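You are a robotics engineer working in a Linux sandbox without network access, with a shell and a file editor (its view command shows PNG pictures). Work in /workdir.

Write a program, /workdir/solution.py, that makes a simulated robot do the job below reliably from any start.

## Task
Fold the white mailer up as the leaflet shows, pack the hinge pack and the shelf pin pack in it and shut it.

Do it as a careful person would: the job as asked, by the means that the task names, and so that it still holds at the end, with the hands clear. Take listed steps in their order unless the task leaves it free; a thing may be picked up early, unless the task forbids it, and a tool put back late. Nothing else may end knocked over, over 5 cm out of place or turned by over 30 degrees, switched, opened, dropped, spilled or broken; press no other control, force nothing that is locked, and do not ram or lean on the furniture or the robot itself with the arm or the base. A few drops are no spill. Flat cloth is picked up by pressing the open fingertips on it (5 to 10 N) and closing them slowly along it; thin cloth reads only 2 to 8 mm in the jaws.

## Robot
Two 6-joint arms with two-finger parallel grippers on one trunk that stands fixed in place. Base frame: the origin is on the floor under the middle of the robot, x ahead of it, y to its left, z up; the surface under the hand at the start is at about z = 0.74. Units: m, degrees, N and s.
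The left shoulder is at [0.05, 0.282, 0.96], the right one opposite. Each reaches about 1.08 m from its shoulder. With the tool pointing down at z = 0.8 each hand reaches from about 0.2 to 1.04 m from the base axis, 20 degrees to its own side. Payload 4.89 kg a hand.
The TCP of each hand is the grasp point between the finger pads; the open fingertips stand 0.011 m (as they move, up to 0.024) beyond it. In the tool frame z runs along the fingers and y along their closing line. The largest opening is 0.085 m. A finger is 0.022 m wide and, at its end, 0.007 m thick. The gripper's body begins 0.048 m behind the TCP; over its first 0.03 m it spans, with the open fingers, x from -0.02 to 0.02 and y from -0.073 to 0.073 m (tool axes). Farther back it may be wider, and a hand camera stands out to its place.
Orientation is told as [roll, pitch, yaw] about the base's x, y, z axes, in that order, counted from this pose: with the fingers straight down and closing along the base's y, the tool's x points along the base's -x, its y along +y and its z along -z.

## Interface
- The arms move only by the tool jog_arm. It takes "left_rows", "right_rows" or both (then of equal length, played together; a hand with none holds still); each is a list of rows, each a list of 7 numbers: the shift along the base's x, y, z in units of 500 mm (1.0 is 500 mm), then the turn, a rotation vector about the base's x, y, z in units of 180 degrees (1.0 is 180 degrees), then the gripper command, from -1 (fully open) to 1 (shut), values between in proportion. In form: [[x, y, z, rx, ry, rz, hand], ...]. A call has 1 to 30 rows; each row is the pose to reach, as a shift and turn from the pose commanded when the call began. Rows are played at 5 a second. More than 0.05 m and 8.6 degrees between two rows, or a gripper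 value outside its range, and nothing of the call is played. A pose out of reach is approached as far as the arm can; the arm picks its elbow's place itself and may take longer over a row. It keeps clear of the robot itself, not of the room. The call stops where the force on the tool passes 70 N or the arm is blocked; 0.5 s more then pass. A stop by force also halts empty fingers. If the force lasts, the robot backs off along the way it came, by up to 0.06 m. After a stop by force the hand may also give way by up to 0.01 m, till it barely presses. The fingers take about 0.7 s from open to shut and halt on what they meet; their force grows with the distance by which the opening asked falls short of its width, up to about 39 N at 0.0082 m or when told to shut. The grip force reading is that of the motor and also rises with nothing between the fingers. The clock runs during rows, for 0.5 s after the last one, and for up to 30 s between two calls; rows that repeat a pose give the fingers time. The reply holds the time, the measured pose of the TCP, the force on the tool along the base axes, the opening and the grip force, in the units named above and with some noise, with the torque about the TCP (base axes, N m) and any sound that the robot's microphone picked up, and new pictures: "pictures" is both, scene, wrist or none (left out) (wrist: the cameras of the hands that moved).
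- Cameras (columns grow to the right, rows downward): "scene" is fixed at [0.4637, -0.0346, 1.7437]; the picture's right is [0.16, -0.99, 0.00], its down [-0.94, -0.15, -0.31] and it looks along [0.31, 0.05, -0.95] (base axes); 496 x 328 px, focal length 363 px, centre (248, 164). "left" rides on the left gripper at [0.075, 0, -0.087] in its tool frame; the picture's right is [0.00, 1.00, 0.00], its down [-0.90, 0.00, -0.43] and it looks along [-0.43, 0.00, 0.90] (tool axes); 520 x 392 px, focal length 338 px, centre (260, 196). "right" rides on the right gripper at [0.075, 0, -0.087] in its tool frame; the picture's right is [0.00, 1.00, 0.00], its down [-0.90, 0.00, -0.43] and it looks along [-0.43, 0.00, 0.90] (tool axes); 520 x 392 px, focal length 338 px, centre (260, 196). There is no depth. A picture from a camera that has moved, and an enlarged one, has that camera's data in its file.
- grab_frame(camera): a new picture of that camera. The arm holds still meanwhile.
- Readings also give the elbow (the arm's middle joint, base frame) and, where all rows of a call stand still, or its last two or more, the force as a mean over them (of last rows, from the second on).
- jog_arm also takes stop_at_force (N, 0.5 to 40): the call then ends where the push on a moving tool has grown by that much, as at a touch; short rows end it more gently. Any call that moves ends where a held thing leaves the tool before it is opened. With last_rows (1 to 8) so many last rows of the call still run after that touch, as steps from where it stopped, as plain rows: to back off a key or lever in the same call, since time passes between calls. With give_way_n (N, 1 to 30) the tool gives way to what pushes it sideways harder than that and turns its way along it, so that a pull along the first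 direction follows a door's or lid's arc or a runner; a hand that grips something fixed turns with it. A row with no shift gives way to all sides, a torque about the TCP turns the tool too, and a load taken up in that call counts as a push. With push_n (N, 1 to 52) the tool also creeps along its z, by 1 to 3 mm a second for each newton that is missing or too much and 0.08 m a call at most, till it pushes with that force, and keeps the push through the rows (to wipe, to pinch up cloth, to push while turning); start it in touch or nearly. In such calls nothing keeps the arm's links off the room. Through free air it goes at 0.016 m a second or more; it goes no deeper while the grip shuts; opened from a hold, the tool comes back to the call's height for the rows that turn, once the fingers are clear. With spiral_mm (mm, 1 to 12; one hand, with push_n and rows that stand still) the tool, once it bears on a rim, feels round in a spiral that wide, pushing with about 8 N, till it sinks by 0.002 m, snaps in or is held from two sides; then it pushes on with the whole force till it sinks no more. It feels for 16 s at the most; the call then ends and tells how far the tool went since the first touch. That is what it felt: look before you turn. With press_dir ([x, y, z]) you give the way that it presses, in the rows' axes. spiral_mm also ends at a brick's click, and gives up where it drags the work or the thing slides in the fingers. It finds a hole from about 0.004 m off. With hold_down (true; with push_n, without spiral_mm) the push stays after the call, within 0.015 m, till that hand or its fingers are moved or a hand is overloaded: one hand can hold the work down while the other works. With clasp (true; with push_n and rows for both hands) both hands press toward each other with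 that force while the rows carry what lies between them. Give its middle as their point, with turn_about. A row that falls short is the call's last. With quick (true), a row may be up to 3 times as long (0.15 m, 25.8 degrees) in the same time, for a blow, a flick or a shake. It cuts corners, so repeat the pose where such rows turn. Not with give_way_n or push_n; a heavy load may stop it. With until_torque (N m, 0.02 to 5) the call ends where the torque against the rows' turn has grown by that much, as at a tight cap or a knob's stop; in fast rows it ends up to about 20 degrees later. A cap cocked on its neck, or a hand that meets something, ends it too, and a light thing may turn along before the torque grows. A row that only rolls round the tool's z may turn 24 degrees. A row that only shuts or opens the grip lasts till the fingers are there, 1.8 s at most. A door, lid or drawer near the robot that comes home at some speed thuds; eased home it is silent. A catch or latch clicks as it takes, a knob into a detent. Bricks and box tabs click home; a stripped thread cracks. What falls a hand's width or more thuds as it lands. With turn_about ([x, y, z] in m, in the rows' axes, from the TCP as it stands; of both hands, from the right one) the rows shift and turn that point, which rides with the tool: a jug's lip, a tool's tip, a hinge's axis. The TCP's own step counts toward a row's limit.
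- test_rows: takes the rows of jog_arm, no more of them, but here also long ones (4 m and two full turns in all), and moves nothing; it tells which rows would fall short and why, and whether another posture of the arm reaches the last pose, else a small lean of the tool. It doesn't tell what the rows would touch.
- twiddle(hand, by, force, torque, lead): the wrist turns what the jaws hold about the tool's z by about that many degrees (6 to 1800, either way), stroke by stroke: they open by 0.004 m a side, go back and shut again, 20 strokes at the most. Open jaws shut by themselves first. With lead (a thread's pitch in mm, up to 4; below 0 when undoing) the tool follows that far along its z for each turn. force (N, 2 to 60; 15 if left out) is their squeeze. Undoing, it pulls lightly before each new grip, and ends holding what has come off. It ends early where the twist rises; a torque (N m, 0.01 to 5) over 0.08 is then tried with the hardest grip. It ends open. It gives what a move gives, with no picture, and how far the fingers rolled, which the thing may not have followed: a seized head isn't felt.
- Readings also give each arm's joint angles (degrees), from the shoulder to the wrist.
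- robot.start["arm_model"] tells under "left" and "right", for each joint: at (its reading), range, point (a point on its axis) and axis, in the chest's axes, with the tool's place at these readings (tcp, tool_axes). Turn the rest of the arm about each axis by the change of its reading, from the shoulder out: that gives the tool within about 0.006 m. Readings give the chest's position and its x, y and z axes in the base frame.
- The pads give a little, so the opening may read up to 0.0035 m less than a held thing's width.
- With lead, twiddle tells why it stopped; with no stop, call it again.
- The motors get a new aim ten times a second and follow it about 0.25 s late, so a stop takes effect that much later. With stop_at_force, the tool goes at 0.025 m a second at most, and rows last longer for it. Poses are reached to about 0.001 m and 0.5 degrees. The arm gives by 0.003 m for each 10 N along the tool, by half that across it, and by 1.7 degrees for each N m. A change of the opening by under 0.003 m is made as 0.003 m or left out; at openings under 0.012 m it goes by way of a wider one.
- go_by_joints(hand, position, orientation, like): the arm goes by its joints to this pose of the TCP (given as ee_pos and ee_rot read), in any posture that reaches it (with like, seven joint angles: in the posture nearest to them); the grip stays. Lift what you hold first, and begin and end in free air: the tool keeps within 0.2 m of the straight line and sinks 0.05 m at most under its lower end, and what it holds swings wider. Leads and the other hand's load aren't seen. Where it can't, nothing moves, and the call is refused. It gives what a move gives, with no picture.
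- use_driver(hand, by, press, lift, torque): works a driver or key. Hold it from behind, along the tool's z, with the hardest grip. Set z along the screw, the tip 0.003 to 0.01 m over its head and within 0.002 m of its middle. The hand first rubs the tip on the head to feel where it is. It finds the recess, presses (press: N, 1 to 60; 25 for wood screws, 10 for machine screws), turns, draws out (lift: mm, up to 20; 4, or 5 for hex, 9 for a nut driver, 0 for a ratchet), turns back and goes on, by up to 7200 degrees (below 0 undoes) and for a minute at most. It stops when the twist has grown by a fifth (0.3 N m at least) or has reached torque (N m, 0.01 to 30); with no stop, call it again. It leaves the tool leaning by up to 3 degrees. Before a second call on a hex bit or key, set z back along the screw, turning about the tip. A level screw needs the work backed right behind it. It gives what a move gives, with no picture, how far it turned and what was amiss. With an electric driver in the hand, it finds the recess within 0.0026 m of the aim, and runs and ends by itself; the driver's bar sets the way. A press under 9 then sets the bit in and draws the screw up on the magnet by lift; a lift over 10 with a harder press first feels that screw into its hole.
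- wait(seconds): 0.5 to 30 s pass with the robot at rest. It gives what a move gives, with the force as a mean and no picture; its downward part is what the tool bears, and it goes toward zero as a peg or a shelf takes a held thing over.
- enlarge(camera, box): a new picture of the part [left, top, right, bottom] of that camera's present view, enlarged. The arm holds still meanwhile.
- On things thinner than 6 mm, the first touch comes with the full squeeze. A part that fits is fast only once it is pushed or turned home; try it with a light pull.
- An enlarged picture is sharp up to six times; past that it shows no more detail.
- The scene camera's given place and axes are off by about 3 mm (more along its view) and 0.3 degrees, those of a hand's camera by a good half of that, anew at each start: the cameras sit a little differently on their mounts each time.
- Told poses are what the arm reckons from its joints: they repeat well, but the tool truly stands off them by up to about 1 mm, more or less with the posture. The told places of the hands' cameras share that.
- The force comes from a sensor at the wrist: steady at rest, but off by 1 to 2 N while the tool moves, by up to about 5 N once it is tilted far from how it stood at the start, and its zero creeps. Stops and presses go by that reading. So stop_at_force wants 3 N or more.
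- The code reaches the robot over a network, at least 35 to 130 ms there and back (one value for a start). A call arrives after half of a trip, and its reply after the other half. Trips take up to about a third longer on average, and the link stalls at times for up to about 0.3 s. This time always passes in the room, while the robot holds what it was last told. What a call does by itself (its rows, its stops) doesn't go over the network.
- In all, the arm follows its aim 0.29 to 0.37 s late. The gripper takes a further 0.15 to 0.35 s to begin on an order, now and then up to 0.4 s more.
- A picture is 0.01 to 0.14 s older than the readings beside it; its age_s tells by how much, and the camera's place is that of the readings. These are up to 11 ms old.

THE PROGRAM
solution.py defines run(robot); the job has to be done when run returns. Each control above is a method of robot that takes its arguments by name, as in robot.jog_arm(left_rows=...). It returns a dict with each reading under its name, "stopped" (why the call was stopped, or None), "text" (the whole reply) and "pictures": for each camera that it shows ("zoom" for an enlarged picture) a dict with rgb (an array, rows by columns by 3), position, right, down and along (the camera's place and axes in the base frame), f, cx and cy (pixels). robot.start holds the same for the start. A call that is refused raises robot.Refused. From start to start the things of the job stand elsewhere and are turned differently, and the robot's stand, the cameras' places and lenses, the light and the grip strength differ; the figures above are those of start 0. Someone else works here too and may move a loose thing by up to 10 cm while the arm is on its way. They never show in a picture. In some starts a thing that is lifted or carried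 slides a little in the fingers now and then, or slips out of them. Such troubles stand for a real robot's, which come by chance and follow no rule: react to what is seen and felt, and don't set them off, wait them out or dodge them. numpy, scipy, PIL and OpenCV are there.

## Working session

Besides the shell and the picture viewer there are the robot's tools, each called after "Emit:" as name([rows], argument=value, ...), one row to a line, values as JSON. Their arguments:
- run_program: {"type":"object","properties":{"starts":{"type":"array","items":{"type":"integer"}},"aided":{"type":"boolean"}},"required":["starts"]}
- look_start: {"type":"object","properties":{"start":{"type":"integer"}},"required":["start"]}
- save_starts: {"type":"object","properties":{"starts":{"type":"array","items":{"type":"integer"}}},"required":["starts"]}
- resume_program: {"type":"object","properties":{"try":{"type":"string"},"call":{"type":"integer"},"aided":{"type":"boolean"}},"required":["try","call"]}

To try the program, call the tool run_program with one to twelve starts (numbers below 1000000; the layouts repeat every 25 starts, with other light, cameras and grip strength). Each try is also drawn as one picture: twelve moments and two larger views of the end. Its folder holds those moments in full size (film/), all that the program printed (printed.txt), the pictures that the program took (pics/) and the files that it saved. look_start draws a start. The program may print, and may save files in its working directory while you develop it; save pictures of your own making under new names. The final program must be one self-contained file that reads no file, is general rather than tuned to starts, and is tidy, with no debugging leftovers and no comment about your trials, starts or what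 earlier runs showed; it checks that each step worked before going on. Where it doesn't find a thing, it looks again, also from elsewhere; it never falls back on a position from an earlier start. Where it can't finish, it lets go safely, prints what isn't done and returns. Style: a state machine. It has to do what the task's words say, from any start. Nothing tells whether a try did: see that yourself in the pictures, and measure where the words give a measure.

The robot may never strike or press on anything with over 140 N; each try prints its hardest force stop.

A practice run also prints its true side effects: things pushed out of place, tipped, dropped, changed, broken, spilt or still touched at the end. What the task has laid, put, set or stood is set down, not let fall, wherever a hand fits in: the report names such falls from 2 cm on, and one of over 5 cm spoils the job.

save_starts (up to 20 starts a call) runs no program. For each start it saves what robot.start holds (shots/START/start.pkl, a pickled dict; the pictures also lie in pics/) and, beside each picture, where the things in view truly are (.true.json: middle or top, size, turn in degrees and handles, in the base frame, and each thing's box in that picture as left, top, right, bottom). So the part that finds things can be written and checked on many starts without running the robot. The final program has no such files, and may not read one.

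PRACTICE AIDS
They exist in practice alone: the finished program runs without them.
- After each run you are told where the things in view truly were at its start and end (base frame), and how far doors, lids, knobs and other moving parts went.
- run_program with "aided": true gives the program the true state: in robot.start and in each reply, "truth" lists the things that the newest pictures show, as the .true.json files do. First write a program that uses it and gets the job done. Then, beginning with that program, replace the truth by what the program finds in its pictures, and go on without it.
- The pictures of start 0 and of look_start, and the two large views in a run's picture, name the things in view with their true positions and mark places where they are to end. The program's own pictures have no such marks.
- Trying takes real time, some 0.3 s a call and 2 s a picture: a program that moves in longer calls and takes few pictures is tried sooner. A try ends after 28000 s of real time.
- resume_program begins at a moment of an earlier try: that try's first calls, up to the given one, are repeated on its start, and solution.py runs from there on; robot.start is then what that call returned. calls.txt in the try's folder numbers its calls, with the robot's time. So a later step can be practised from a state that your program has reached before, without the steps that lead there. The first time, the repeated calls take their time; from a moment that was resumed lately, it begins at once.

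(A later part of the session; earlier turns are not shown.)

```bash
cd /workdir && cat src/e_job.py; cat mk.sh dev/overlay.py sm.sh
```

```text
# ---------------------------------------------------------------- the job

OVERHANGING, SETTLED = 68, 100      # from the table's edge to the middle of the base, at first and later
PACK_PLACES = {'hinge pack': V(-28, 4, CARD), 'shelf pin pack': V(29, 4, CARD)}
SIDE_FOLDS = {'outer wall': 90, 'wall top': 93, 'inner wall': 86}


class Job:
    """Each state looks at what is still to do, does a part of it, and names the next state."""

    def __init__(self, robot):
        self.arms = Arms(robot)
        self.z, self.edge, self.ends = TABLE_Z, None, {}
        self.table_colours, self.mounts = {}, {}
        self.mailer, self.packs, self.packed = None, {}, set()
        self.views, self.doubtful = [], []
        self.tries = {}

    # ------------------------------------------------------------ looking

    def view(self, camera, box=None):
        if box is None:
            picture = self.arms.call('grab_frame', camera=camera)['pictures'][camera]
        else:
            picture = self.arms.call('enlarge', camera=camera, box=box)['pictures']['zoom']
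        view = View(camera, picture, self.arms.grippers(camera), self.table_colours.get(camera))
        view.remount(self.mounts.get(camera, np.zeros(6)))
        self.table_colours.setdefault(camera, view.table_colour)
        return view

    def raise_hands(self, goals):
        """Lifts the hands over everything on the table and takes them to their goals."""
        ways = {}
        for s, goal in goals.items():
            u, v, z = self.arms.pose(s)[0]
            ways[s] = ([to((u, v, z + 50)), to((u, v, max(z + 50, 250)), goal[1])] if z < 240 else []) + [goal]
        self.arms.move_both(ways)

    def look(self, eye, target, roll=0):
        """Both hands' views; eye and target are those of the right hand, and the left one mirrors them."""
        self.raise_hands({s: looking(V(*eye) * (s, 1, 1), V(*target) * (s, 1, 1), roll * s) for s in SIDES})
        return [self.view(side) for side in SIDES.values()]

    def at_table(self, x=0):
        self.arms.work_at((x, 0, self.z), -90)

    def at_mailer(self):
        self.arms.work_at(self.mailer.origin(), self.mailer.yaw)

    def overview(self):
        """The fixed camera's view, with the arms out of its way."""
        self.at_table()
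        self.raise_hands({s: to((480 * s, 380, 300), DOWN, 0) for s in SIDES})
        return self.view('scene')

    def on_table(self, x, y):
        return (x > self.edge) & (x < self.edge + 560) & (y < self.ends[-1]) & (y > -self.ends[1])

    def inspect(self):
        """Measures the mailer anew, unless nothing has been touched since the last look."""
        if not self.views:
            standing = self.mailer.get('back wall') > 0
            for eye, target in ((((130, -120, 380), (10, 20, 40)) if standing else ((120, -30, 430), (20, 60, 0))),
                                ((200, -90, 470), (0, 50, 30))):
                if standing:
                    self.at_mailer()
                else:
                    self.at_table(self.edge + OVERHANGING)
                views = self.look(eye, target)
                found = recognise(views, self.mailer, self.doubtful)
                if found:
                    self.mailer, self.views, self.doubtful = found, views, []
                    break
            else:
                raise Failed('the mailer is not seen where it should be')
        self.at_mailer()
        return self.mailer

    def begin(self, task, limit=4, folds=None):
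        """Counts a try at a task, and notes the angles that it should leave."""
        self.tries[task] = self.tries.get(task, 0) + 1
        if self.tries[task] > limit:
            raise GivenUp(f'{task} did not succeed in {limit} tries')
        self.views = []
        if folds:
            self.mailer, self.doubtful = self.mailer.changed(folds), list(folds)

    def seek_pack(self, name):
        """Looks for a pack all over the table: with the fixed camera, then with those of the hands."""
        scene = self.overview()
        for spot in find_spots(scene, self.z, self.on_table):
            half = V(90, 60) * scene.f / np.linalg.norm(spot - scene.eye)
            middle = np.clip(scene.project(spot), half, 2 * scene.centre - half)
            self.note_packs([self.view('scene', [*map(float, middle - half), *map(float, middle + half)])])
            if len(self.packs) + len(self.packed) == len(PACKS):
                return
        self.at_table(self.edge)
        for u, v in ((400, 90), (400, 270), (140, 270), (140, 90)):
            if name not in self.packs:
                self.note_packs(self.look((u, v - 110, 370), (u, v, 0)))
        if name not in self.packs:
            raise Failed(f'the {name} is not seen on the table')

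    def note_packs(self, views):
        for name in PACKS:
            for view in views:
                if name not in self.packs and name not in self.packed:
                    pack = find_pack(view, name, self.z, self.on_table)
                    if pack:
                        self.packs[name] = pack

    # ------------------------------------------------------------ handling the packs

    def grasp_for(self, s, pack, any_way):
        """A grip within reach: (yaw of its frame, tilt, width). It is across the pack unless any_way allows more."""
        heading = np.degrees(np.arctan2(pack.foot[1] + 330 * s, pack.foot[0]))
        for quarter in (0, 1) if any_way else (0,):
            yaw = heading - 90 + wrap(pack.yaw + 90 * quarter - heading, 180)
            self.arms.work_at(pack.foot, yaw)
            for tilt in (15, 30):
                tip, axes, *_ = self.grip(tilt)
                if self.arms.reaches(s, [to(tip - 130 * axes[:, 2], axes), to(tip + (0, 6, 0)), to(tip + (0, 6, 35))]):
                    return yaw, tilt, pack.size[1 - quarter]
        return None

    @staticmethod
    def grip(tilt, lift=0, opening=None):
        """The hand round a pack whose foot is at the origin, or so far above it."""
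        axes = RX(tilt) @ DOWN
        return to(V(0, 2, bulk(axes) + 4.5 + lift), axes, opening)

    def pick(self, s, name, any_way):
        """Lifts a pack, looking at it twice on the way down; gives the grip's tilt and width."""
        arms, pack = self.arms, self.packs.pop(name)
        grasp = self.grasp_for(s, pack, any_way)
        if not grasp:
            raise Failed(f'the {name} is out of reach')
        yaw, tilt, width = grasp
        tip, axes, *_ = self.grip(tilt)
        arms.move(s, [to(tip + (0, -60, 240), axes, WIDE)])
        for distance in (130, 50):
            arms.move(s, [to(tip - distance * axes[:, 2])])
            seen = find_pack(self.view(SIDES[s]), name, self.z, self.on_table)
            if not seen or np.linalg.norm(seen.foot - pack.foot) > 25 or abs(wrap(seen.yaw - pack.yaw, 180)) > 20:
                if seen:
                    self.packs[name] = seen
                raise Failed(f'the {name} is no longer where it was')
            yaw, pack = yaw + wrap(seen.yaw - pack.yaw, 180), seen
            arms.work_at(pack.foot, yaw)
        opening = min(WIDE, width + 26)
        arms.move(s, [to(tip + (0, -3, 22), axes, opening)] + STILL)
        if arms.move(s, [to(tip)], stop_at_force=8):
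            raise Failed(f'the fingers met something beside the {name}')
        arms.move(s, [to(opening=width - 4), to(), to(opening=0)] + STILL * 3)
        self.carry(s, name, width, [self.grip(tilt, 25)])
        return tilt, width

    def carry(self, s, name, width, waypoints):
        for way in (None, waypoints):
            if way:
                self.arms.move(s, way, 150)
            if abs(self.arms.opening(s) - width + 1) > 6:
                raise Failed(f'the {name} is not between the fingers')

    def set_down(self, s, name, tilt, width):
        """Lowers the pack on to the origin until it bears there, and lets go."""
        arms = self.arms
        self.carry(s, name, width, [self.grip(tilt, 14)])
        arms.move(s, [self.grip(tilt, -4)], stop_at_force=4)
        tip, axes, _ = arms.pose(s)
        arms.move(s, [to(opening=width + 8)] + STILL * 3)
        arms.move(s, [to(tip - 30 * axes[:, 2], speed=80), to(tip - 90 * axes[:, 2])])

    def move_aside(self, name):
        """Lays a pack beside the place of work, lengthwise along x."""
        s = -1 if self.packs[name].foot[1] > 0 else 1
        place = self.free_place(s, name)
        tilt, width = self.pick(s, name, any_way=True)
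        self.arms.work_at(place, -90 if width < PACKS[name][0] else -90 - 90 * s)
        self.carry(s, name, width, [self.grip(tilt, 25)])
        self.set_down(s, name, tilt, width)
        seen = find_pack(self.view(SIDES[s]), name, self.z, self.on_table)
        if seen:
            self.packs[name] = seen

    def swept_outline(self):
        """Points of the mailer's outline on its way to the place of work."""
        axes, shifts = self.mailer.placed()
        outline = np.einsum('kij,kj->ki', axes[RIM_PANEL, :, :2], RIM_PLACE) + shifts[RIM_PANEL]
        return np.vstack([outline + t * self.way_to_edge() for t in np.linspace(0, 1, 6)])[:, :2]

    def way_to_edge(self):
        middle = self.mailer.origin() + RZ(self.mailer.yaw) @ BLANK_MIDDLE
        return V(self.edge + OVERHANGING + BLANK_MIDDLE[1], 0, self.z) - middle

    def in_the_way(self, place, margin):
        return (abs(place[1]) < 290 + margin and place[0] < self.edge + 420
                or np.linalg.norm(self.swept_outline() - place[:2], axis=1).min() < margin)

    def free_place(self, s, name):
        for out in (385, 420, 455, 490):
            for back in (110, 170, 230, 60):
                place = V(self.edge + back, -s * out, self.z)
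                if (out < self.ends[s] - 50 and not self.in_the_way(place, 75)
                        and all(np.linalg.norm(pack.foot - place) > 110
                                for pack in self.packs.values() if pack.name != name)):
                    return place
        raise Failed('there is no free place for a pack')

    # ------------------------------------------------------------ the states

    def survey(self):
        self.begin('finding the mailer and the table')
        views = [self.overview()]
        if self.tries['finding the mailer and the table'] > 1:
            views = self.look((150, 520, 500), (50, 700, 0))
        guesses = search_mailer(views, Mailer(760, 0, -90, self.z), 270, 180, 14)
        guesses = [fit_mailer(views, guess, {'x': 20, 'y': 20, 'yaw': 10}, (6, 3, 2)) for guess in guesses]
        self.mailer = max(guesses, key=lambda guess: surplus(views, guess))
        edge = find_table_edge(views[0], self.z)
        if surplus(views, self.mailer) < 30 or edge is None:
            raise Failed('the mailer or the edge of the table is not seen')
        self.at_table(edge)
        sides = self.look((400, 30, 430), (400, 85, 0))
        edges = [find_table_edge(view, self.z, edge - 70, edge + 80) for view in sides]
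        if None in edges or np.ptp(edges) > 10:
            raise Failed('the edge of the table is not seen from both hands')
        self.edge = np.mean(edges)
        self.ends = {s: find_table_end(view, self.z, self.edge, s) for s, view in zip(SIDES, sides)}
        self.note_packs(sides)
        return self.make_room

    def make_room(self):
        for name in PACKS:
            if name not in self.packs:
                self.begin('finding the packs', 8)
                self.seek_pack(name)
        for name, pack in self.packs.items():
            if self.in_the_way(pack.foot, 60):
                self.begin(f'moving the {name} aside', 6)
                self.move_aside(name)
                return self.make_room
        return self.align

    def align(self):
        """Slides the blank under two fingertips until its front wall overhangs the table's edge."""
        arms, mailer = self.arms, self.inspect()
        way, twist = self.way_to_edge(), wrap(-90 - mailer.yaw)
        if abs(twist) < 2 and abs(way[0]) < 4 and abs(way[1]) < 25:
            return self.back_wall if self.mounts else self.calibrate
        self.begin('sliding the blank to the edge', 20)
        # The fingers slip on the card, so it follows them by about half.
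        twist = np.clip(twist / 0.45, -120, 120) if np.linalg.norm(way) < 70 else 0
        way *= min(1 / 0.55, 90 / np.linalg.norm(way))
        middle, apart = (V(0, 0, 0), 125) if mailer.get('back wall') > 20 else (BLANK_MIDDLE, 90)
        arms.work_at(mailer.origin() + RZ(mailer.yaw) @ middle, -90)
        axes = {s: RY(22 * s) @ RX(12) @ DOWN for s in SIDES}
        on_card = CARD + bulk(axes[1])

        def finger(s, part, z):
            return way @ arms.axes * (part - 0.22) + RZ(twist * (part - 0.5)) @ V(apart * s, 0, 0) + (0, 0, z)

        arms.move_both({s: [to(finger(s, 0, 60), axes[s], 0), to(finger(s, 0, on_card + 3))] for s in SIDES})
        arms.move_both({s: STILL * 4 for s in SIDES}, push_n=6, press_dir=[0, 0, -1])
        heights = {s: arms.tip(s)[2] for s in SIDES}
        parts = np.linspace(0, 1, int(abs(twist) / 12) + 3)[1:]
        arms.move_both({s: [to(finger(s, part, heights[s])) for part in parts] + STILL for s in SIDES}, 100,
                       push_n=6, press_dir=[0, 0, -1])
        arms.move_both({s: [to(arms.pose(s)[0] + (0, 0, 20))] for s in SIDES})
        yaw = mailer.yaw + 0.45 * twist
        x, y, _ = arms.origin + 0.55 * way - RZ(yaw) @ middle
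        self.mailer = mailer.changed({'x': x, 'y': y, 'yaw': yaw})
        return self.align

    def calibrate(self):
        """The flat blank, seen from two places by each hand, shows how the cameras really sit."""
        self.inspect()
        views = self.views + self.look((230, 40, 270), (120, 40, 0), 80)
        mounts = dict.fromkeys(SIDES.values())
        mailer = fit_mailer(views, self.mailer, {'x': 20, 'y': 20, 'yaw': 10}, mounts=mounts)
        expected, seen = agreement(views, mailer)
        if seen < 0.85 * expected:
            self.begin('checking the cameras')
            return self.align
        self.mailer, self.mounts = mailer, mounts
        edges = [find_table_edge(view, self.z, self.edge - 25, self.edge + 25) for view in views]
        self.edge = np.median([edge for edge in edges if edge] or [self.edge])
        return self.back_wall

    def overhangs(self):
        return abs(self.mailer.x - self.edge - OVERHANGING) < 8 and abs(wrap(self.mailer.yaw + 90)) < 5

    def back_wall(self):
        angle = self.inspect().get('back wall')
        if angle > 65:
            return self.front_wall
        if angle < 12 and not self.overhangs():
            return self.align
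        self.begin('raising the back wall', folds={'back wall': 80})
        self.mailer.angles.setdefault('lid', 0)
        fold_back_wall(self.arms, angle)
        return self.back_wall

    def front_wall(self):
        angle = self.inspect().get('front wall')
        if angle > 62:
            return self.ears
        if angle < 25 and not self.overhangs():
            return self.align
        self.begin('raising the front wall', folds={'front wall': 80})
        fold_front_wall(self.arms, angle)
        return self.front_wall

    def hold_front_wall(self, s):
        mailer = self.mailer
        shift = np.clip(self.edge + SETTLED - mailer.x, -40, 40)
        take_front_wall(self.arms, s, mailer.get('front wall'), 33 if self.packed else 26, shift)
        self.mailer = mailer.changed(dict(zip('xy', self.arms.origin)))

    def ears(self):
        mailer = self.inspect()
        for s in (1, -1):
            ears = {f'{SIDES[s]} {name} ear': end for name, end in (('back', 1), ('front', -1))}
            ears = {name: end for name, end in ears.items() if mailer.get(name) < 72}
            if ears:
                self.begin(f'folding the {SIDES[s]} ears in', folds=dict.fromkeys(ears, 90))
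                self.hold_front_wall(-s)
                for end in ears.values():
                    fold_ear(self.arms, s, end, 90 - mailer.get('back wall') if end > 0 else 0)
                leave_front_wall(self.arms, -s)
                return self.ears
        return self.side_walls

    def side_walls(self):
        arms, mailer = self.arms, self.inspect()
        loose = [s for s in (1, -1) if sum(mailer.get(f'{SIDES[s]} {name}') for name in SIDE_FOLDS) < 250]
        if not loose:
            return self.pack
        self.begin('folding the side walls',
                   folds={f'{SIDES[s]} {name}': angle for s in loose for name, angle in SIDE_FOLDS.items()})
        s = loose[0]
        if len(loose) == 2:
            self.hold_front_wall(s)
            square_walls(arms, -s)
            leave_front_wall(arms, s)
        else:
            arms.move(-s, [to((-EAR_CREASE * s, -40, 100), ASTRIDE, 26)])
            take_side_wall(arms, -s)
        self.mailer = self.mailer.changed({'front wall': 90, 'back wall': 90})
        for s in loose:
            raise_side(arms, s)
            lock_side(arms, s)
            if s != loose[-1]:
                take_side_wall(arms, s)
            leave_side_wall(arms, -s)
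        leave_side_wall(arms, s)
        return self.side_walls

    def in_box(self, x, y):
        u, v, _ = (V(x, y, self.z) - self.mailer.origin()) @ RZ(self.mailer.yaw)
        return abs(u) < 75 and abs(v) < 38

    def pack(self):
        arms, mailer = self.arms, self.inspect()
        for name, place in PACK_PLACES.items():
            if name in self.packed:
                continue
            if name not in self.packs and any(find_pack(view, name, self.z + CARD, self.in_box) for view in self.views):
                self.packed.add(name)
                continue
            self.begin(f'packing the {name}', 6)
            if name not in self.packs:
                self.seek_pack(name)
                return self.pack
            s = -1 if self.packs[name].foot[1] > mailer.y else 1
            tilt, width = self.pick(s, name, any_way=False)
            arms.work_at(mailer.origin() + RZ(mailer.yaw) @ place, mailer.yaw)
            tip, axes, *_ = self.grip(tilt)
            beside = 170 * s - place[0]
            self.carry(s, name, width, [to(tip + (beside + 30 * s, -12, 25), axes), to(tip + (beside, -12, 70))])
            self.carry(s, name, width, [to(tip + (0, -5, 70)), to(tip + (0, 0, 60))])
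            self.set_down(s, name, tilt, width)
            return self.pack
        return self.flaps

    def flaps(self):
        arms, mailer = self.arms, self.inspect()
        lid = mailer.get('back wall') + mailer.get('lid') - 90
        for s in (1, -1):
            name = f'{SIDES[s]} lid wing'
            if mailer.get(name) < 86:
                self.begin(f'folding the {name}', folds={name: 95})
                self.hold_front_wall(-s)
                fold_wing(arms, s, lid)
                leave_front_wall(arms, -s)
                return self.flaps
        if mailer.get('tuck flap') < 50:
            self.begin('folding the tuck flap', folds={'tuck flap': 63})
            self.hold_front_wall(1)
            fold_tuck_flap(arms, lid, mailer.get('tuck flap'))
            leave_front_wall(arms, 1)
            return self.flaps
        return self.shut

    def shut(self):
        lid = self.inspect().get('lid')
        if lid > 86:
            return None
        self.begin('shutting the lid', folds={'lid': 91, 'tuck flap': 88})
        shut_lid(self.arms, lid)
        return self.shut

    # ------------------------------------------------------------ the machine

    def let_go(self):
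        """Opens the fingers a little and draws both hands back along them."""
        arms = self.arms
        for s in SIDES:
            arms.follow(s)
            tip, axes, _ = arms.pose(s)
            if tip[2] < 240:
                try:
                    arms.move(s, [to(opening=min(WIDE, arms.opening(s) + 20))] + STILL * 2
                              + [to(tip - 70 * axes[:, 2], speed=100)])
                except Failed as trouble:
                    print(f'While letting go, {trouble}.')

    def work(self):
        state, troubles = self.survey, 0
        while state:
            try:
                state = state()
            except Failed as trouble:
                troubles += 1
                print(f'In "{state.__name__}", {trouble}.')
                self.let_go()
                self.views = []
                if troubles > 14:
                    raise GivenUp('too many steps went wrong')


def run(robot):
    job = Job(robot)
    try:
        job.work()
        print('The mailer is folded, packed and shut.')
    except GivenUp as reason:
        print(f'The job is not done: {reason}.')
#!/bin/bash
cd /workdir
if [ -z "$1" ]; then cat src/*.py > solution.py; else cat src/*.py dev/overlay.py dev/$1.py > solution.py; fi
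python3 -m py_compile solution.py
import builtins, pickle, sys, os
np.set_printoptions(precision=1, suppress=True, linewidth=200)
def log(*a):
    with open('log.txt','a') as f: builtins.print(*a,file=f)
def print(*a):
    log('PRINT',*a); builtins.print(*a)
TRUTH={}; SEEN=[]; COUNT=[0]; PICS=[0]
def _note(r):
    if 'truth' in r:
        SEEN[:]=[t['name'].replace('white mailer','').strip() for t in r['truth']]
        for n,t in zip(SEEN,r['truth']): TRUTH[n]=t
def _short(n): return ''.join(x[0] for x in n.split()) if n!='lid' else 'lid'
def true_pose():
    t=TRUTH.get('')
    if t is None: return None
    return V(*t['centre'])*1000,t['yaw'],'' in SEEN
def _ang(self):
    o=' '.join(f"{_short(n)}={TRUTH[n]['now']:.0f}" for n in sorted(SEEN) if 'now' in TRUTH[n] and abs(TRUTH[n]['now'])>0.4)
    p=true_pose()
    if p and p[2]:
        d=(p[0]-self.origin)@self.axes; o+=f" @{d[0]:.0f},{d[1]:.0f},{d[2]:.0f} y{p[1]:.0f}"+(f" tilt{TRUTH['']['tilt']}" if TRUTH[''].get('tilt') else '')
    return o
_call=Arms.call
def _logged(self,control,**k):
    if not COUNT[0]: _note(self.robot.start)
    r=_call(self,control,**k); _note(r); COUNT[0]+=1
    f=sys._getframe(1); where=[]
    while f:
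        if f.f_code.co_name not in ('move','move_both','<dictcomp>','<listcomp>','wait') and len(where)<2: where.append(f'{f.f_code.co_name}:{f.f_lineno}')
        f=f.f_back
    g=lambda v:','.join(f'{x:.1f}' for x in v)
    if control in ('jog_arm','wait'):
        hs=[s for s in SIDES if SIDES[s]+'_rows' in k or np.linalg.norm(self.reply[SIDES[s]+'_contact_force'])>7]
        log(f"[{COUNT[0]} {r['clock']:.0f}s {'<'.join(where)}]",*[f"{SIDES[s][0]}:{g(self.tip(s))} F {g(V(*r[SIDES[s]+'_contact_force'])@self.axes)} w{self.opening(s):.1f}" for s in hs],'|',_ang(self),*(['STOP',r['stopped'][:70]] if r['stopped'] else []),*(['HEARD',r['heard']] if r.get('heard') else []),*(['FELLSHORT'] if 'fell short' in r['text'] or 'short by' in r['text'] else []))
    if control=='test_rows': log(f"[{COUNT[0]} test_rows]",{k:v for k,v in r.items() if k!='truth'} if 'VERB' in globals() else r['text'][:100])
    if control in ('grab_frame','enlarge'):
        PICS[0]+=1
        with open(f'v{PICS[0]:03d}.pkl','wb') as fh: pickle.dump(dict(camera=k['camera'],control=control,picture=r['pictures']['zoom' if control=='enlarge' else k['camera']],grippers=self.grippers(k['camera']),truth={n:TRUTH[n] for n in SEEN},known=dict(TRUTH),where=where,call=COUNT[0]),fh)
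    return r
Arms.call=_logged
USE_TRUTH=False
_recognise=recognise
def true_mailer(m):
    t=TRUTH.get(''); ang=dict(m.angles)
    for n in PANELS:
        if n in FRESH and 'now' in TRUTH[n] and (n in ang or abs(TRUTH[n]['now'])>3): ang[n]=TRUTH[n]['now']
    if '' not in FRESH: return Mailer(m.x,m.y,m.yaw,m.z,ang)
    return Mailer(t['centre'][0]*1000,t['centre'][1]*1000,t['yaw'],m.z,ang)
FRESH=set()
_view=Job.view
def _v(self,camera,box=None):
    v=_view(self,camera,box)
    if camera!='right': FRESH.clear()
    FRESH.update(SEEN); v.number=PICS[0]; return v
Job.view=_v
def recognise(views,mailer,doubtful):
    m=_recognise(views,mailer,doubtful); t=true_mailer(m or mailer)
    with open('looks.txt','a') as f: f.write(repr(dict(views=[v.number for v in views],guess=(float(mailer.x),float(mailer.y),float(mailer.yaw),float(mailer.z),{k:float(v) for k,v in mailer.angles.items()}),doubtful=list(doubtful),true=(float(t.x),float(t.y),float(t.yaw),float(t.z),{k:float(v) for k,v in t.angles.items()}),fresh=sorted(FRESH),mounts={k:[float(x) for x in v] for k,v in JOB[0].mounts.items()},colours={k:[float(x) for x in v] for k,v in JOB[0].table_colours.items()}))+'\n')
    if m is None: log('LOOK',[v.number for v in views],'none')
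    else:
        e,n=agreement(views,m)
        log('LOOK',[v.number for v in views],f'{n/e:.2f}/{e} err',V(m.x-t.x,m.y-t.y,wrap(m.yaw-t.yaw)),'guess',V(mailer.x-t.x,mailer.y-t.y,wrap(mailer.yaw-t.yaw)),*[f'{_short(k)}={m.get(k):.0f}/{t.get(k):.0f}' for k in t.angles if k in doubtful or abs(m.get(k)-t.get(k))>3],'' if '' in FRESH else 'nobase')
    return t if USE_TRUTH and mailer.angles else m
_find_pack=find_pack
def find_pack(view,name,z,wanted):
    p=_find_pack(view,name,z,wanted); t=TRUTH.get(name)
    if p or name in SEEN: log('PACK',name[:5],view.number,'none' if p is None else (p.foot[:2]-1000*V(*t['centre'][:2]) if t else '?',t and round(float(wrap(p.yaw-t['yaw'],180)),1),float(p.size[2])),t and (t['centre'],t['yaw'],t.get('tilt')))
    return p
JOB=[None]
_begin=Job.begin
def _b(self,task,*a,**k):
    JOB[0]=self; log('BEGIN',task,'call',COUNT[0])
    with open(f'state{COUNT[0]:03d}.txt','w') as f: f.write(repr(dump(self)))
    return _begin(self,task,*a,**k)
Job.begin=_b
def dump(j):
    m=j.mailer; L=lambda v:[float(x) for x in v]
    return dict(edge=j.edge and float(j.edge),ends={k:float(v) for k,v in j.ends.items()},colours={k:L(v) for k,v in j.table_colours.items()},mounts={k:L(v) for k,v in j.mounts.items()},
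      mailer=m and (float(m.x),float(m.y),float(m.yaw),float(m.z),{k:float(v) for k,v in m.angles.items()}),packs={k:(L(p.size),*L(p.foot[:2]),float(p.yaw),float(p.foot[2])) for k,p in j.packs.items()},packed=sorted(j.packed))
def restore(j,d):
    JOB[0]=j; j.edge=d['edge']; j.ends=d['ends']; j.table_colours={k:np.float32(v) for k,v in d['colours'].items()}; j.mounts={k:V(*v) for k,v in d['mounts'].items()}
    j.mailer=Mailer(*d['mailer']); j.packs={k:Pack(k,V(*p[0]),*p[1:]) for k,p in d['packs'].items()}; j.packed=set(d['packed'])
#!/bin/bash
# summary of the newest runs
cd /workdir; n=${1:-$(ls runs | sort -V | tail -1 | cut -c1-3)}
for d in runs/${n}_start${2:-*}; do echo "== $d"; grep -hE "${3:-^(BEGIN|LOOK|PACK|PRINT)|FELLSHORT}" $(find $d -name log.txt) | sed -E 's/np.float64//g; s/array//g; s/  +/ /g' | cut -c1-${W:-170}; grep -A12 Traceback $d/printed.txt | tail -5; done
```

```bash
cd /workdir && cat src/b_vision.py
```

```text
# ---------------------------------------------------------------- seeing

class View:
    """A picture with its camera's place; the pixels that show a gripper are marked as hidden."""

    def __init__(self, camera, picture, grippers=(), table_colour=None):
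        self.camera = camera
        self.rgb = picture['rgb'].astype(np.float32)
        self.told_eye = 1000 * V(*picture['position'])
        self.told_axes = V(picture['right'], picture['down'], picture['along'])
        self.f, self.centre = picture['f'], V(picture['cx'], picture['cy']) - 0.5
        self.remount(np.zeros(6))
        self.hidden = np.zeros(self.rgb.shape[:2], np.float32)
        for corners in grippers:
            if ((corners - self.eye) @ self.axes[2]).max() > 25:
                cv2.fillConvexPoly(self.hidden, cv2.convexHull(self.project(corners).astype(np.int32)), 1)
        self.table_colour = self.measure_table_colour() if table_colour is None else table_colour
        red, _, blue = self.table_colour
        # Nil on the table, in its shadows and on the card's brown cut edges; positive on white card.
        self.pale = cv2.GaussianBlur(self.rgb[..., 2] - blue / red * self.rgb[..., 0], (0, 0), 0.7)
        smooth = cv2.GaussianBlur(self.rgb, (0, 0), 1.0)
        self.white = np.clip(self.pale / (smooth[..., 0] + 25) * 9 - 0.6, 0, 1) * (smooth[..., 0] > 0.45 * red)
        self.white = self.white.astype(np.float32)
        self.full_step = max(12.0, 0.33 * (1 - blue / red) * red)

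    def remount(self, error):
        """Corrects the camera's place by a shift (mm) and a turn (degrees) in its own axes."""
        self.eye = self.told_eye + error[:3] @ self.told_axes
        self.axes = Rotation.from_rotvec(np.radians(error[3:])).as_matrix() @ self.told_axes

    def project(self, points):
        d = (points - self.eye) @ self.axes.T
        return self.centre + self.f * d[..., :2] / np.maximum(d[..., 2:], 10)

    def rays(self, pixels):
        return np.concatenate([(pixels - self.centre) / self.f, np.ones_like(pixels[..., :1])], -1) @ self.axes

    def on_plane(self, pixels, z):
        rays = self.rays(pixels)
        return self.eye + rays * (z - self.eye[2]) / np.minimum(rays[..., 2:], -1e-3)

    def sample(self, image, pixels, outside=0.0):
        grid = pixels.astype(np.float32).reshape(-1, pixels.shape[-2], 2)
        values = cv2.remap(image, grid, None, cv2.INTER_LINEAR, borderValue=(outside,) * 3)
        return values.reshape(pixels.shape[:-1] + image.shape[2:])

    def shows(self, pixels):
        return self.sample(self.hidden, pixels, 1.0) < 0.1

    def from_above(self, xs, ys, z):
        """The pixels under a grid of places on a level plane."""
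        x, y = np.meshgrid(xs, ys, indexing='ij')
        return self.project(np.stack([x, y, np.full(x.shape, z)], -1))

    def measure_table_colour(self):
        """The colour of the warm-toned part of the surface in front of the robot."""
        pixels = self.from_above(np.arange(700, 1000, 6), np.arange(-420, 420, 6), TABLE_Z)
        colours = self.sample(self.rgb, pixels)[self.shows(pixels)] + 1
        if len(colours) < 200:
            colours = self.rgb.reshape(-1, 3) + 1
        colours = colours[colours[:, 0] > 0.4 * np.median(colours[:, 0])]
        warmth = np.log(colours[:, 0] / colours[:, 2])
        return np.median(colours[warmth > np.percentile(warmth, 85) - 0.15], 0)


class Rim:
    """The borders of the mailer's white faces that a view must show as a step from pale to not pale."""

    def __init__(self, view, mailer):
        self.view = view
        axes, shifts = mailer.placed()
        eyes = np.einsum('kji,kj->ki', axes, view.eye - shifts)
        self.panel, self.normal = RIM_PANEL, RIM_NORMAL
        self.flat = np.c_[RIM_PLACE, CARD * (eyes[RIM_PANEL, 2] > CARD / 2)]
        pixels, across = self.project(mailer)
        gaze = eyes[RIM_PANEL] - self.flat
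        distance = np.linalg.norm(gaze, axis=1)
        facing, on_cut = abs(gaze[:, 2]) / distance, (gaze * RIM_NORMAL).sum(1) / distance
        unhidden = self.depth(pixels, axes, eyes) > distance - 4 / np.maximum(facing, 0.2)
        free_behind = np.all([np.isinf(self.depth(pixels + k * across, axes, eyes)) for k in (3, 6)], 0)
        cut_shows = RIM_CUT & (on_cut * CARD * view.f / distance > 1.2)
        keep = (unhidden & (facing > 0.17) & (free_behind | cut_shows)
                & view.shows(pixels - 4 * across) & view.shows(pixels + 4 * across))
        self.panel, self.normal, self.flat = RIM_PANEL[keep], RIM_NORMAL[keep], self.flat[keep]
        self.outline = free_behind[keep]

    def depth(self, pixels, axes, eyes):
        """How far the nearest panel is along each pixel's ray."""
        rays = self.view.rays(pixels)
        rays /= np.linalg.norm(rays, axis=1, keepdims=True)
        nearest = np.full(len(rays), np.inf)
        for panel, panel_axes, eye in zip(PANELS.values(), axes, eyes):
            local = rays @ panel_axes
            t = (CARD / 2 - eye[2]) / (local[:, 2] + 1e-9)
            hit = (t > 0) & inside(eye[:2] + local[:, :2] * t[:, None], panel[3])
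            nearest[hit] = np.minimum(nearest[hit], t[hit])
        return nearest

    def points(self, placed, offset=0.0):
        axes, shifts = placed
        return np.einsum('kij,kj->ki', axes[self.panel], self.flat + offset) + shifts[self.panel]

    def project(self, mailer):
        """Each border point's pixel, and the direction in the picture that leads off its face."""
        placed = mailer.placed()
        pixels, along, out = (self.view.project(self.points(placed, offset))
                              for offset in (0.0, np.cross(self.normal, (0, 0, 1)), self.normal))
        across = (along - pixels)[:, ::-1] * (1, -1)
        across *= np.sign((across * (out - pixels)).sum(1, keepdims=True))
        return pixels, across / (np.linalg.norm(across, axis=1, keepdims=True) + 1e-9)

    def match(self, mailer, reach):
        """The step next to each border point, within reach pixels: its pixel, direction and strength (0 to 1)."""
        pixels, across = self.project(mailer)
        if not len(pixels):
            return pixels, across, np.zeros(0)
        offsets = np.arange(-reach - 2, reach + 2.1, 0.5)
        lines = pixels[:, None] + offsets[:, None] * across[:, None]
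        aside = across[:, None, ::-1] * (1, -1)
        profile = np.mean([self.view.sample(self.view.pale, lines + k * aside) for k in (-2, -1, 0, 1, 2)], 0)
        step = (profile[:, :-6] - profile[:, 6:]) / self.view.full_step * self.view.shows(lines[:, 3:-3])
        before, here, after, offsets = step[:, :-2], step[:, 1:-1], step[:, 2:], offsets[4:-4]
        peaks = np.where((here >= before) & (here > after), np.clip(here, 0, 1), 0)
        best = np.arange(len(step)), np.argmax(peaks * (1 - 0.5 * abs(offsets) / reach), 1)
        bend = np.minimum(before[best] - 2 * here[best] + after[best], -1e-6)
        shift = offsets[best[1]] + 0.5 * np.clip((before[best] - after[best]) / (2 * bend), -1, 1)
        return pixels + shift[:, None] * across, across, np.clip(peaks[best] * 2 - 0.3, 0, 1)


def agreement(views, mailer, names=PANELS, reach=2):
    """Of these panels' border points, how many should show, and how many do."""
    numbers = [i for i, name in enumerate(PANELS) if name in names]
    strengths = []
    for view in views:
        rim = Rim(view, mailer)
        strengths.append(rim.match(mailer, reach)[2][np.isin(rim.panel, numbers)])
    strengths = np.concatenate(strengths)
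    return len(strengths), strengths.sum()


def fit_mailer(views, mailer, spreads, reaches=(12, 8, 4, 2), mounts=None):
    """Fits the numbers named in spreads, each held near its given value by its spread.

    With mounts (camera -> error), the errors of the cameras' places are fitted as well.
    """
    names, cameras = list(spreads), list(mounts or ())
    given = V(*map(mailer.get, names), *[0] * 6 * len(cameras))
    spread = V(*spreads.values(), *[1.5, 1.5, 2.5, 0.2, 0.2, 0.2] * len(cameras))

    def apply(values):
        for camera, error in zip(cameras, values[len(names):].reshape(-1, 6)):
            mounts[camera] = error
        for view in views:
            if view.camera in cameras:
                view.remount(mounts[view.camera])
        return mailer.changed(dict(zip(names, values)))

    def misses(values):
        placed = apply(values).placed()
        return np.concatenate([((rim.view.project(rim.points(placed)) - found) * across).sum(1)
                               for rim, (found, across, _) in zip(rims, matches)])

    values = given.copy()
    for reach in np.repeat(reaches, 2):
        now = apply(values)
        rims = [Rim(view, now) for view in views]
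        matches = [rim.match(now, reach) for rim in rims]
        strength = np.concatenate([match[2] for match in matches])
        first = misses(values)
        slopes = np.array([misses(values + step) - first for step in 0.01 * np.eye(len(values))]).T / 0.01
        change = np.zeros(len(values))
        for scale in reach * V(1, 0.6, 0.4, 0.3, 0.3):
            weight = 0.5 * strength / (1 + ((first + slopes @ change) / scale) ** 2) ** 2
            change = np.linalg.solve(slopes.T * weight @ slopes + np.diag(spread ** -2),
                                     (given - values) / spread ** 2 - slopes.T @ (weight * first))
        values += change
    return apply(values)


def search_mailer(views, mailer, span, yaw_span, step, count=4):
    """The places within span of the given one where the outline best parts white from not white."""
    shifts = np.stack(np.meshgrid(*[np.arange(-span, span + 1, step)] * 2, [0]), -1).reshape(-1, 3)
    yaws = np.arange(-yaw_span, yaw_span + 1, step / 2)
    scores = np.zeros((len(yaws), len(shifts)))
    for view in views:
        rim = Rim(view, mailer)
        for sign in (-1, 1) if rim.outline.any() else ():
            points = rim.points(mailer.placed(), sign * step * rim.normal)[rim.outline][::2] - mailer.origin()
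            white = np.where(view.hidden > 0, 0.5, view.white).astype(np.float32)
            for i, yaw in enumerate(yaws):
                pixels = view.project(mailer.origin() + shifts[:, None] + points @ RZ(yaw).T)
                scores[i] -= sign * view.sample(white, pixels, 0.5).sum(1)
    found = []
    for _ in range(count):
        i, j = np.unravel_index(np.argmax(scores), scores.shape)
        found.append(mailer.changed({'x': mailer.x + shifts[j, 0], 'y': mailer.y + shifts[j, 1],
                                     'yaw': wrap(mailer.yaw + yaws[i])}))
        scores[np.ix_(abs(wrap(yaws - yaws[i])) < 1.2 * step,
                      np.linalg.norm(shifts - shifts[j], axis=1) < 2.2 * step)] = -np.inf
    return found


def surplus(views, mailer, names=PANELS, reach=2):
    """By how much the border points that show outweigh those that are missing."""
    expected, seen = agreement(views, mailer, names, reach)
    return seen - 0.5 * expected


def straight_steps(view, pixels, width):
    """For each row of a grid of pixels, how strong a change of colour runs along all of it."""
    tone = np.log(view.sample(view.rgb, pixels) + 6)
    tone = np.dstack([tone[..., 1], 2 * (tone[..., 1] - tone[..., 0]), tone[..., 1] - tone[..., 2]])
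    known = view.shows(pixels) & (view.sample(view.white, pixels) < 0.9)
    steps = np.zeros(len(pixels))
    for row in range(width, len(pixels) - width):
        usable = known[row - width:row + width + 1].all(0)
        if usable.sum() > 0.2 * len(usable):
            change = tone[row + 1:row + width + 1, usable].mean(0) - tone[row - width:row, usable].mean(0)
            steps[row] = np.linalg.norm(np.median(change, 0))
    return steps


def find_table_edge(view, z, nearest=420, farthest=800):
    """The x of the table top's near edge, or None."""
    xs = np.arange(nearest, farthest, 1.0)
    steps = straight_steps(view, view.from_above(xs, np.arange(-480, 480, 4.0), z), 8)
    row = np.argmax(steps)
    near = slice(max(row - 4, 0), row + 5)
    return np.average(xs[near], weights=steps[near] ** 4) if steps[row] > 0.12 else None


def find_table_end(view, z, edge, s):
    """How far the table top is seen to reach to the side s."""
    ys = np.arange(300, 700, 3.0)
    pixels = view.from_above(np.arange(edge + 20, edge + 300, 4.0), -s * ys, z).swapaxes(0, 1)
    ends = (straight_steps(view, pixels, 3) > 0.12) | (view.shows(pixels).mean(1) < 0.2)
    return ys[np.argmax(ends)] if ends.any() else ys[-1]


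class Pack:
    """A pack lying on a level surface; size is its length, width and height as it lies."""

    def __init__(self, name, size, x, y, yaw, z):
        self.name, self.size, self.yaw = name, size, yaw
        self.foot = V(x, y, z)

    def corners(self):
        unit = V(*[(a, b, c) for a in (-0.5, 0.5) for b in (-0.5, 0.5) for c in (0, 1)])
        return self.foot + unit * self.size @ RZ(self.yaw).T


def find_spots(view, z, wanted, count=6):
    """The wanted places on the table that look most like a small thing lying there."""
    xs, ys = np.arange(400, 1200, 4.0), np.arange(-700, 700, 4.0)
    pixels = view.from_above(xs, ys, z + 12)
    tone = np.log((view.sample(view.rgb, pixels) + 10) / (view.table_colour + 10))
    tone = np.uint8(np.clip(128 + 60 * np.dstack([tone[..., 1], 2 * (tone[..., 0] - tone[..., 2])]), 0, 255))
    around = np.dstack([cv2.medianBlur(np.ascontiguousarray(tone[..., k]), 41) for k in (0, 1)])
    contrast = np.minimum(np.linalg.norm(tone.astype(float) - around, axis=2), 30) * view.shows(pixels)
    x, y = np.meshgrid(xs, ys, indexing='ij')
    score = (cv2.GaussianBlur(contrast, (0, 0), 3) - cv2.GaussianBlur(contrast, (0, 0), 12)) * wanted(x, y)
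    spots = []
    for _ in range(count):
        best = np.unravel_index(np.argmax(score), score.shape)
        spots.append(V(x[best], y[best], z + 12))
        score[np.hypot(x - x[best], y - y[best]) < 55] = -np.inf
    return spots


def pack_colour(view, name):
    """How much of the pack's colour each pixel has (1 is just enough): orange for hinges, teal for shelf pins."""
    red, green, blue = np.log((cv2.GaussianBlur(view.rgb, (0, 0), 0.6) + 12) / (view.table_colour + 12)).transpose(2, 0, 1)
    if name == 'hinge pack':
        amount = (2 * red - green - blue) / 0.27 * (red > -1.2)
    else:
        amount = (green - red) / 0.36 * (blue - green < 0.5) * (green > -1.3)
    return amount * (view.hidden == 0)


def pack_patches(view, name, scale):
    """The pixels of each patch of the pack's colour, with the white label that it frames; scale is pixels to the mm."""
    amount = pack_colour(view, name)
    gap = 2 * int(3 * scale) + 3
    count, patches = cv2.connectedComponents(cv2.dilate(np.uint8(amount > 1), np.ones((gap, gap), np.uint8)))
    _, labels, sizes, _ = cv2.connectedComponentsWithStats(np.uint8((view.white > 0.7) & (view.hidden == 0)))
    small = np.flatnonzero(sizes[:, cv2.CC_STAT_AREA] < 3000 * scale ** 2)
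    for number in np.flatnonzero(np.bincount(patches[amount > 1.5], minlength=count) > 60 * scale ** 2):
        patch = patches == number
        framed = np.isin(labels, np.intersect1d(labels[patch], small))
        yield np.argwhere(patch & (amount > 1) | framed)[:, ::-1].astype(float)


def find_pack(view, name, z, wanted):
    """The pack, if its outline fits round a patch of its colour at a wanted place; else None."""
    size = PACKS[name]
    scale = view.f / np.linalg.norm(view.on_plane(view.centre * (1, 0.7), z) - view.eye)
    directions = V(*[cos_sin(angle) for angle in range(0, 360, 10)]).T
    best, least_miss = None, 4.0
    for pixels in pack_patches(view, name, scale):
        x, y, _ = view.on_plane((pixels.min(0) + pixels.max(0)) / 2, z + size[2] / 2)
        if not wanted(x, y):
            continue
        extent = np.sort(pixels @ directions, 0)[-2] + 0.5
        for lying, doubt in ((size, 0), (size[[0, 2, 1]], 1)):
            def misses(place):
                return ((view.project(Pack(name, lying, *place, z).corners()) @ directions).max(0) - extent) / scale

            for yaw in (0, 60, 120):
                fit = least_squares(misses, (x, y, yaw), loss='soft_l1', max_nfev=25)
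                miss = np.mean(abs(fit.fun)) + doubt
                if miss < least_miss:
                    best, least_miss = Pack(name, lying, *fit.x, z), miss
    return best


def recognise(views, mailer, doubtful):
    """The mailer as the views show it, from a guess whose doubtful creases may be at any angle; or None."""
    place = {'x': 15, 'y': 15, 'yaw': 5}
    walls = {name: 8 for name in ('front wall', 'back wall', 'lid') if name in mailer.angles}
    folds = {name: 4 for name in mailer.angles}

    def refine(guess):
        guess = fit_mailer(views, guess, {**place, **walls}, (12, 6))
        for name in doubtful:
            trials = [guess.changed({name: angle}) for angle in (guess.get(name), *range(0, 125, 5))]
            guess = trials[np.argmax([surplus(views, trial, reach=3) for trial in trials])]
        return fit_mailer(views, guess, {**place, **folds}, (4, 2))

    def fits(guess):
        expected, seen = agreement(views, guess)
        return expected > 50 and seen > 0.7 * expected

    found = refine(mailer)
    if not fits(found):
        found = max(map(refine, search_mailer(views, mailer, 120, 40, 10)), key=lambda guess: surplus(views, guess))
    return found if fits(found) else None
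```

```bash
cd /workdir && cat dev/vt.py; ls runs | tail -8; ls runs/042_start30 | head -20; W=220 ./sm.sh 042 30
```

```text
import pickle,glob,time
for f in ('a_geo','b_vision'): exec(open(f'/workdir/src/{f}.py').read())
np.set_printoptions(precision=1,suppress=True,linewidth=200)
def rec(run,k): return pickle.load(open(glob.glob(f'/workdir/runs/{run}/**/v{k:03d}.pkl',recursive=True)[0],'rb'))
def view(run,k,tc=None):
    d=rec(run,k); v=View(d['camera'],d['picture'],d['grippers'],tc); v.d=d; return v
def draw(v,m=None,packs=(),reach=2,sc=1):
    im=cv2.resize(v.rgb.astype(np.uint8),None,fx=sc,fy=sc); hid=cv2.resize(v.hidden,None,fx=sc,fy=sc)>0.5; im[hid]=im[hid]//2+(0,0,90)
    if m is not None:
        r=Rim(v,m); px,_=r.project(m); st=r.match(m,reach)[2]
        for p,s in zip(px,st): cv2.circle(im,tuple(int(x) for x in np.round((p+.5)*sc-.5)),1,(0,200,0) if s>.5 else (255,0,0),-1)
    for p in packs:
        if p is not None:
            for q in v.project(p.corners()): cv2.circle(im,tuple(int(x) for x in np.round((q+.5)*sc-.5)),2,(0,0,255),-1)
    return im
def save(ims,cols,name='/workdir/pics/m.png',scale=1):
    h=max(i.shape[0] for i in ims); w=max(i.shape[1] for i in ims)
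    ims=[np.pad(i,((0,h-i.shape[0]),(0,w-i.shape[1]),(0,0))) for i in ims]; ims+=[ims[0]*0]*(-len(ims)%cols)
    im=np.vstack([np.hstack(ims[i:i+cols]) for i in range(0,len(ims),cols)])
    cv2.imwrite(name,cv2.resize(im,None,fx=scale,fy=scale,interpolation=cv2.INTER_AREA)[...,::-1])
038_start5
041_start28
041_start36
041_start51
041_start7
042_start30
042_start32
042_start37
calls.txt
film
film.png
log.txt
looks.txt
pics
printed.txt
solution.py
state000.txt
state005.txt
state008.txt
state024.txt
state043.txt
state050.txt
state057.txt
state064.txt
state074.txt
state088.txt
state095.txt
state106.txt
== runs/042_start30
BEGIN finding the mailer and the table call 0
PACK hinge 2 (([ 2.3, -0. ]), -0.2, 18.0) ([0.735, 0.212, 0.749], -102.0, 0)
PACK shelf 2 none ([0.933, -0.343, 0.749], 148.0, 0)
PACK shelf 3 none ([0.933, -0.343, 0.749], 148.0, 0)
BEGIN finding the packs call 5
PACK shelf 5 (([1.1, 7.3]), 0.3, 18.0) ([0.933, -0.343, 0.749], 148.0, 0)
BEGIN moving the hinge pack aside call 8
PACK hinge 6 (([0.5, 2.2]), 0.2, 18.0) ([0.735, 0.212, 0.749], -102.0, 0)
PACK hinge 7 (([0.3, 1.8]), -0.2, 18.0) ([0.735, 0.212, 0.749], -102.0, 0)
PACK hinge 8 (([1.5, 0.2]), -0.2, 18.0) ([0.661, 0.385, 0.749], 180.0, 0)
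BEGIN moving the shelf pin pack aside call 24
PACK shelf 9 (([ 6.3, -2. ]), 0.4, 18.0) ([0.933, -0.343, 0.749], 148.0, 0)
PACK shelf 10 (([ 5.3, -1.8]), 0.5, 18.0) ([0.933, -0.343, 0.749], 148.0, 0)
PACK shelf 11 (([5.2, 1.4]), 0.1, 18.0) ([0.659, -0.385, 0.749], -180.0, 0)
LOOK [12, 13] 0.85/439 err [ 5.5 2.2 -0.1] guess [ 1.4 6.6 -0. ] 
BEGIN sliding the blank to the edge call 43
LOOK [14, 15] 0.80/407 err [ 4.8 1.8 -0.4] guess [ 17.4 -15.2 -1.1] 
BEGIN sliding the blank to the edge call 50
LOOK [16, 17] 0.80/439 err [5.5 1.7 0.5] guess [-13.5 -12. 12. ] 
BEGIN sliding the blank to the edge call 57
LOOK [18, 19] 0.86/399 err [5.5 1.4 0.4] guess [1.5 1. 1. ] 
BEGIN sliding the blank to the edge call 64
LOOK [20, 21] 0.87/399 err [4.8 0.9 0. ] guess [6.5 2. 0. ] 
BEGIN raising the back wall call 74
LOOK [24, 25] 0.98/430 err [ 0.4 0. -0.1] guess [ 4. -4.1 -2.1] bw=79/79 
BEGIN sliding the blank to the edge call 88
LOOK [26, 27] 0.98/442 err [ 0.6 -0.2 0.3] guess [-3.8 2.4 1. ] 
BEGIN raising the front wall call 95
LOOK [28, 29] 0.82/702 err [ 1.9 -0.1 0.1] guess [-3. 2. 1.] fw=95/79 
BEGIN folding the right ears in call 106
LOOK [30, 31] 0.82/607 err [1.2 0.3 0. ] guess [-0.8 0.1 0. ] fw=90/79 rbe=89/88 rfe=92/93 
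BEGIN folding the left ears in call 121
LOOK [32, 33] 0.79/644 err [ 0.5 0.6 -0.1] guess [-0.8 1. 0. ] fw=90/79 lbe=93/91 lfe=91/92 
BEGIN folding the side walls call 136
LOOK [34, 35] 0.91/595 err [ 0.6 -0. 0.1] guess [0.2 0. 0. ] rfe=93/89 row=90/90 rwt=13/92 riw=86/88 low=87/90 lwt=34/90 liw=91/89 
BEGIN packing the hinge pack call 176
PACK hinge 36 (([ 0.9, -0.2]), -0.4, 18.0) ([0.661, 0.385, 0.749], 180.0, 0)
PACK hinge 37 (([1. , 0.1]), -0.3, 18.0) ([0.661, 0.385, 0.749], 180.0, 0)
LOOK [38, 39] 0.89/578 err [0.1 0. 0. ] guess [-1. 0. 0.] 
PACK hinge 38 (([ 1.5, -1.3]), -1.1, 18.0) ([0.657, 0.021, 0.752], 178.0, 0)
BEGIN packing the shelf pin pack call 195
PACK shelf 40 (([ 1.1, -0.6]), 0.3, 18.0) ([0.659, -0.385, 0.749], -180.0, 0)
PACK shelf 41 (([ 1. , -0.6]), 0.5, 18.0) ([0.659, -0.385, 0.749], -180.0, 0)
LOOK [42, 43] 0.89/616 err [-0.5 -0.2 0. ] guess [0. 0. 0.] 
PACK shelf 42 (([ 1.5, -2.1]), -1.5, 18.0) ([0.655, -0.037, 0.752], 178.0, 0)
BEGIN folding the right lid wing call 214
LOOK [44, 45] 0.86/614 err [-1. 0.2 -0.1] guess [0.2 0. 0. ] rlw=96/96 
BEGIN folding the left lid wing call 225
LOOK [46, 47] 0.88/613 err [-0.5 0.5 -0.3] guess [-0.8 1. 0. ] llw=96/96 
BEGIN folding the tuck flap call 236
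LOOK [48, 49] 0.89/706 err [-0.8 0.2 -0.6] guess [-0.8 0. 0. ] lid=-5/-1 tf=64/59 
BEGIN shutting the lid call 248
LOOK [50, 51] 0.86/415 err [10.5 0.8 0.1] guess [ 7. -1. 1.] lid=97/91 tf=88/88 
PRINT The mailer is folded, packed and shut.
```

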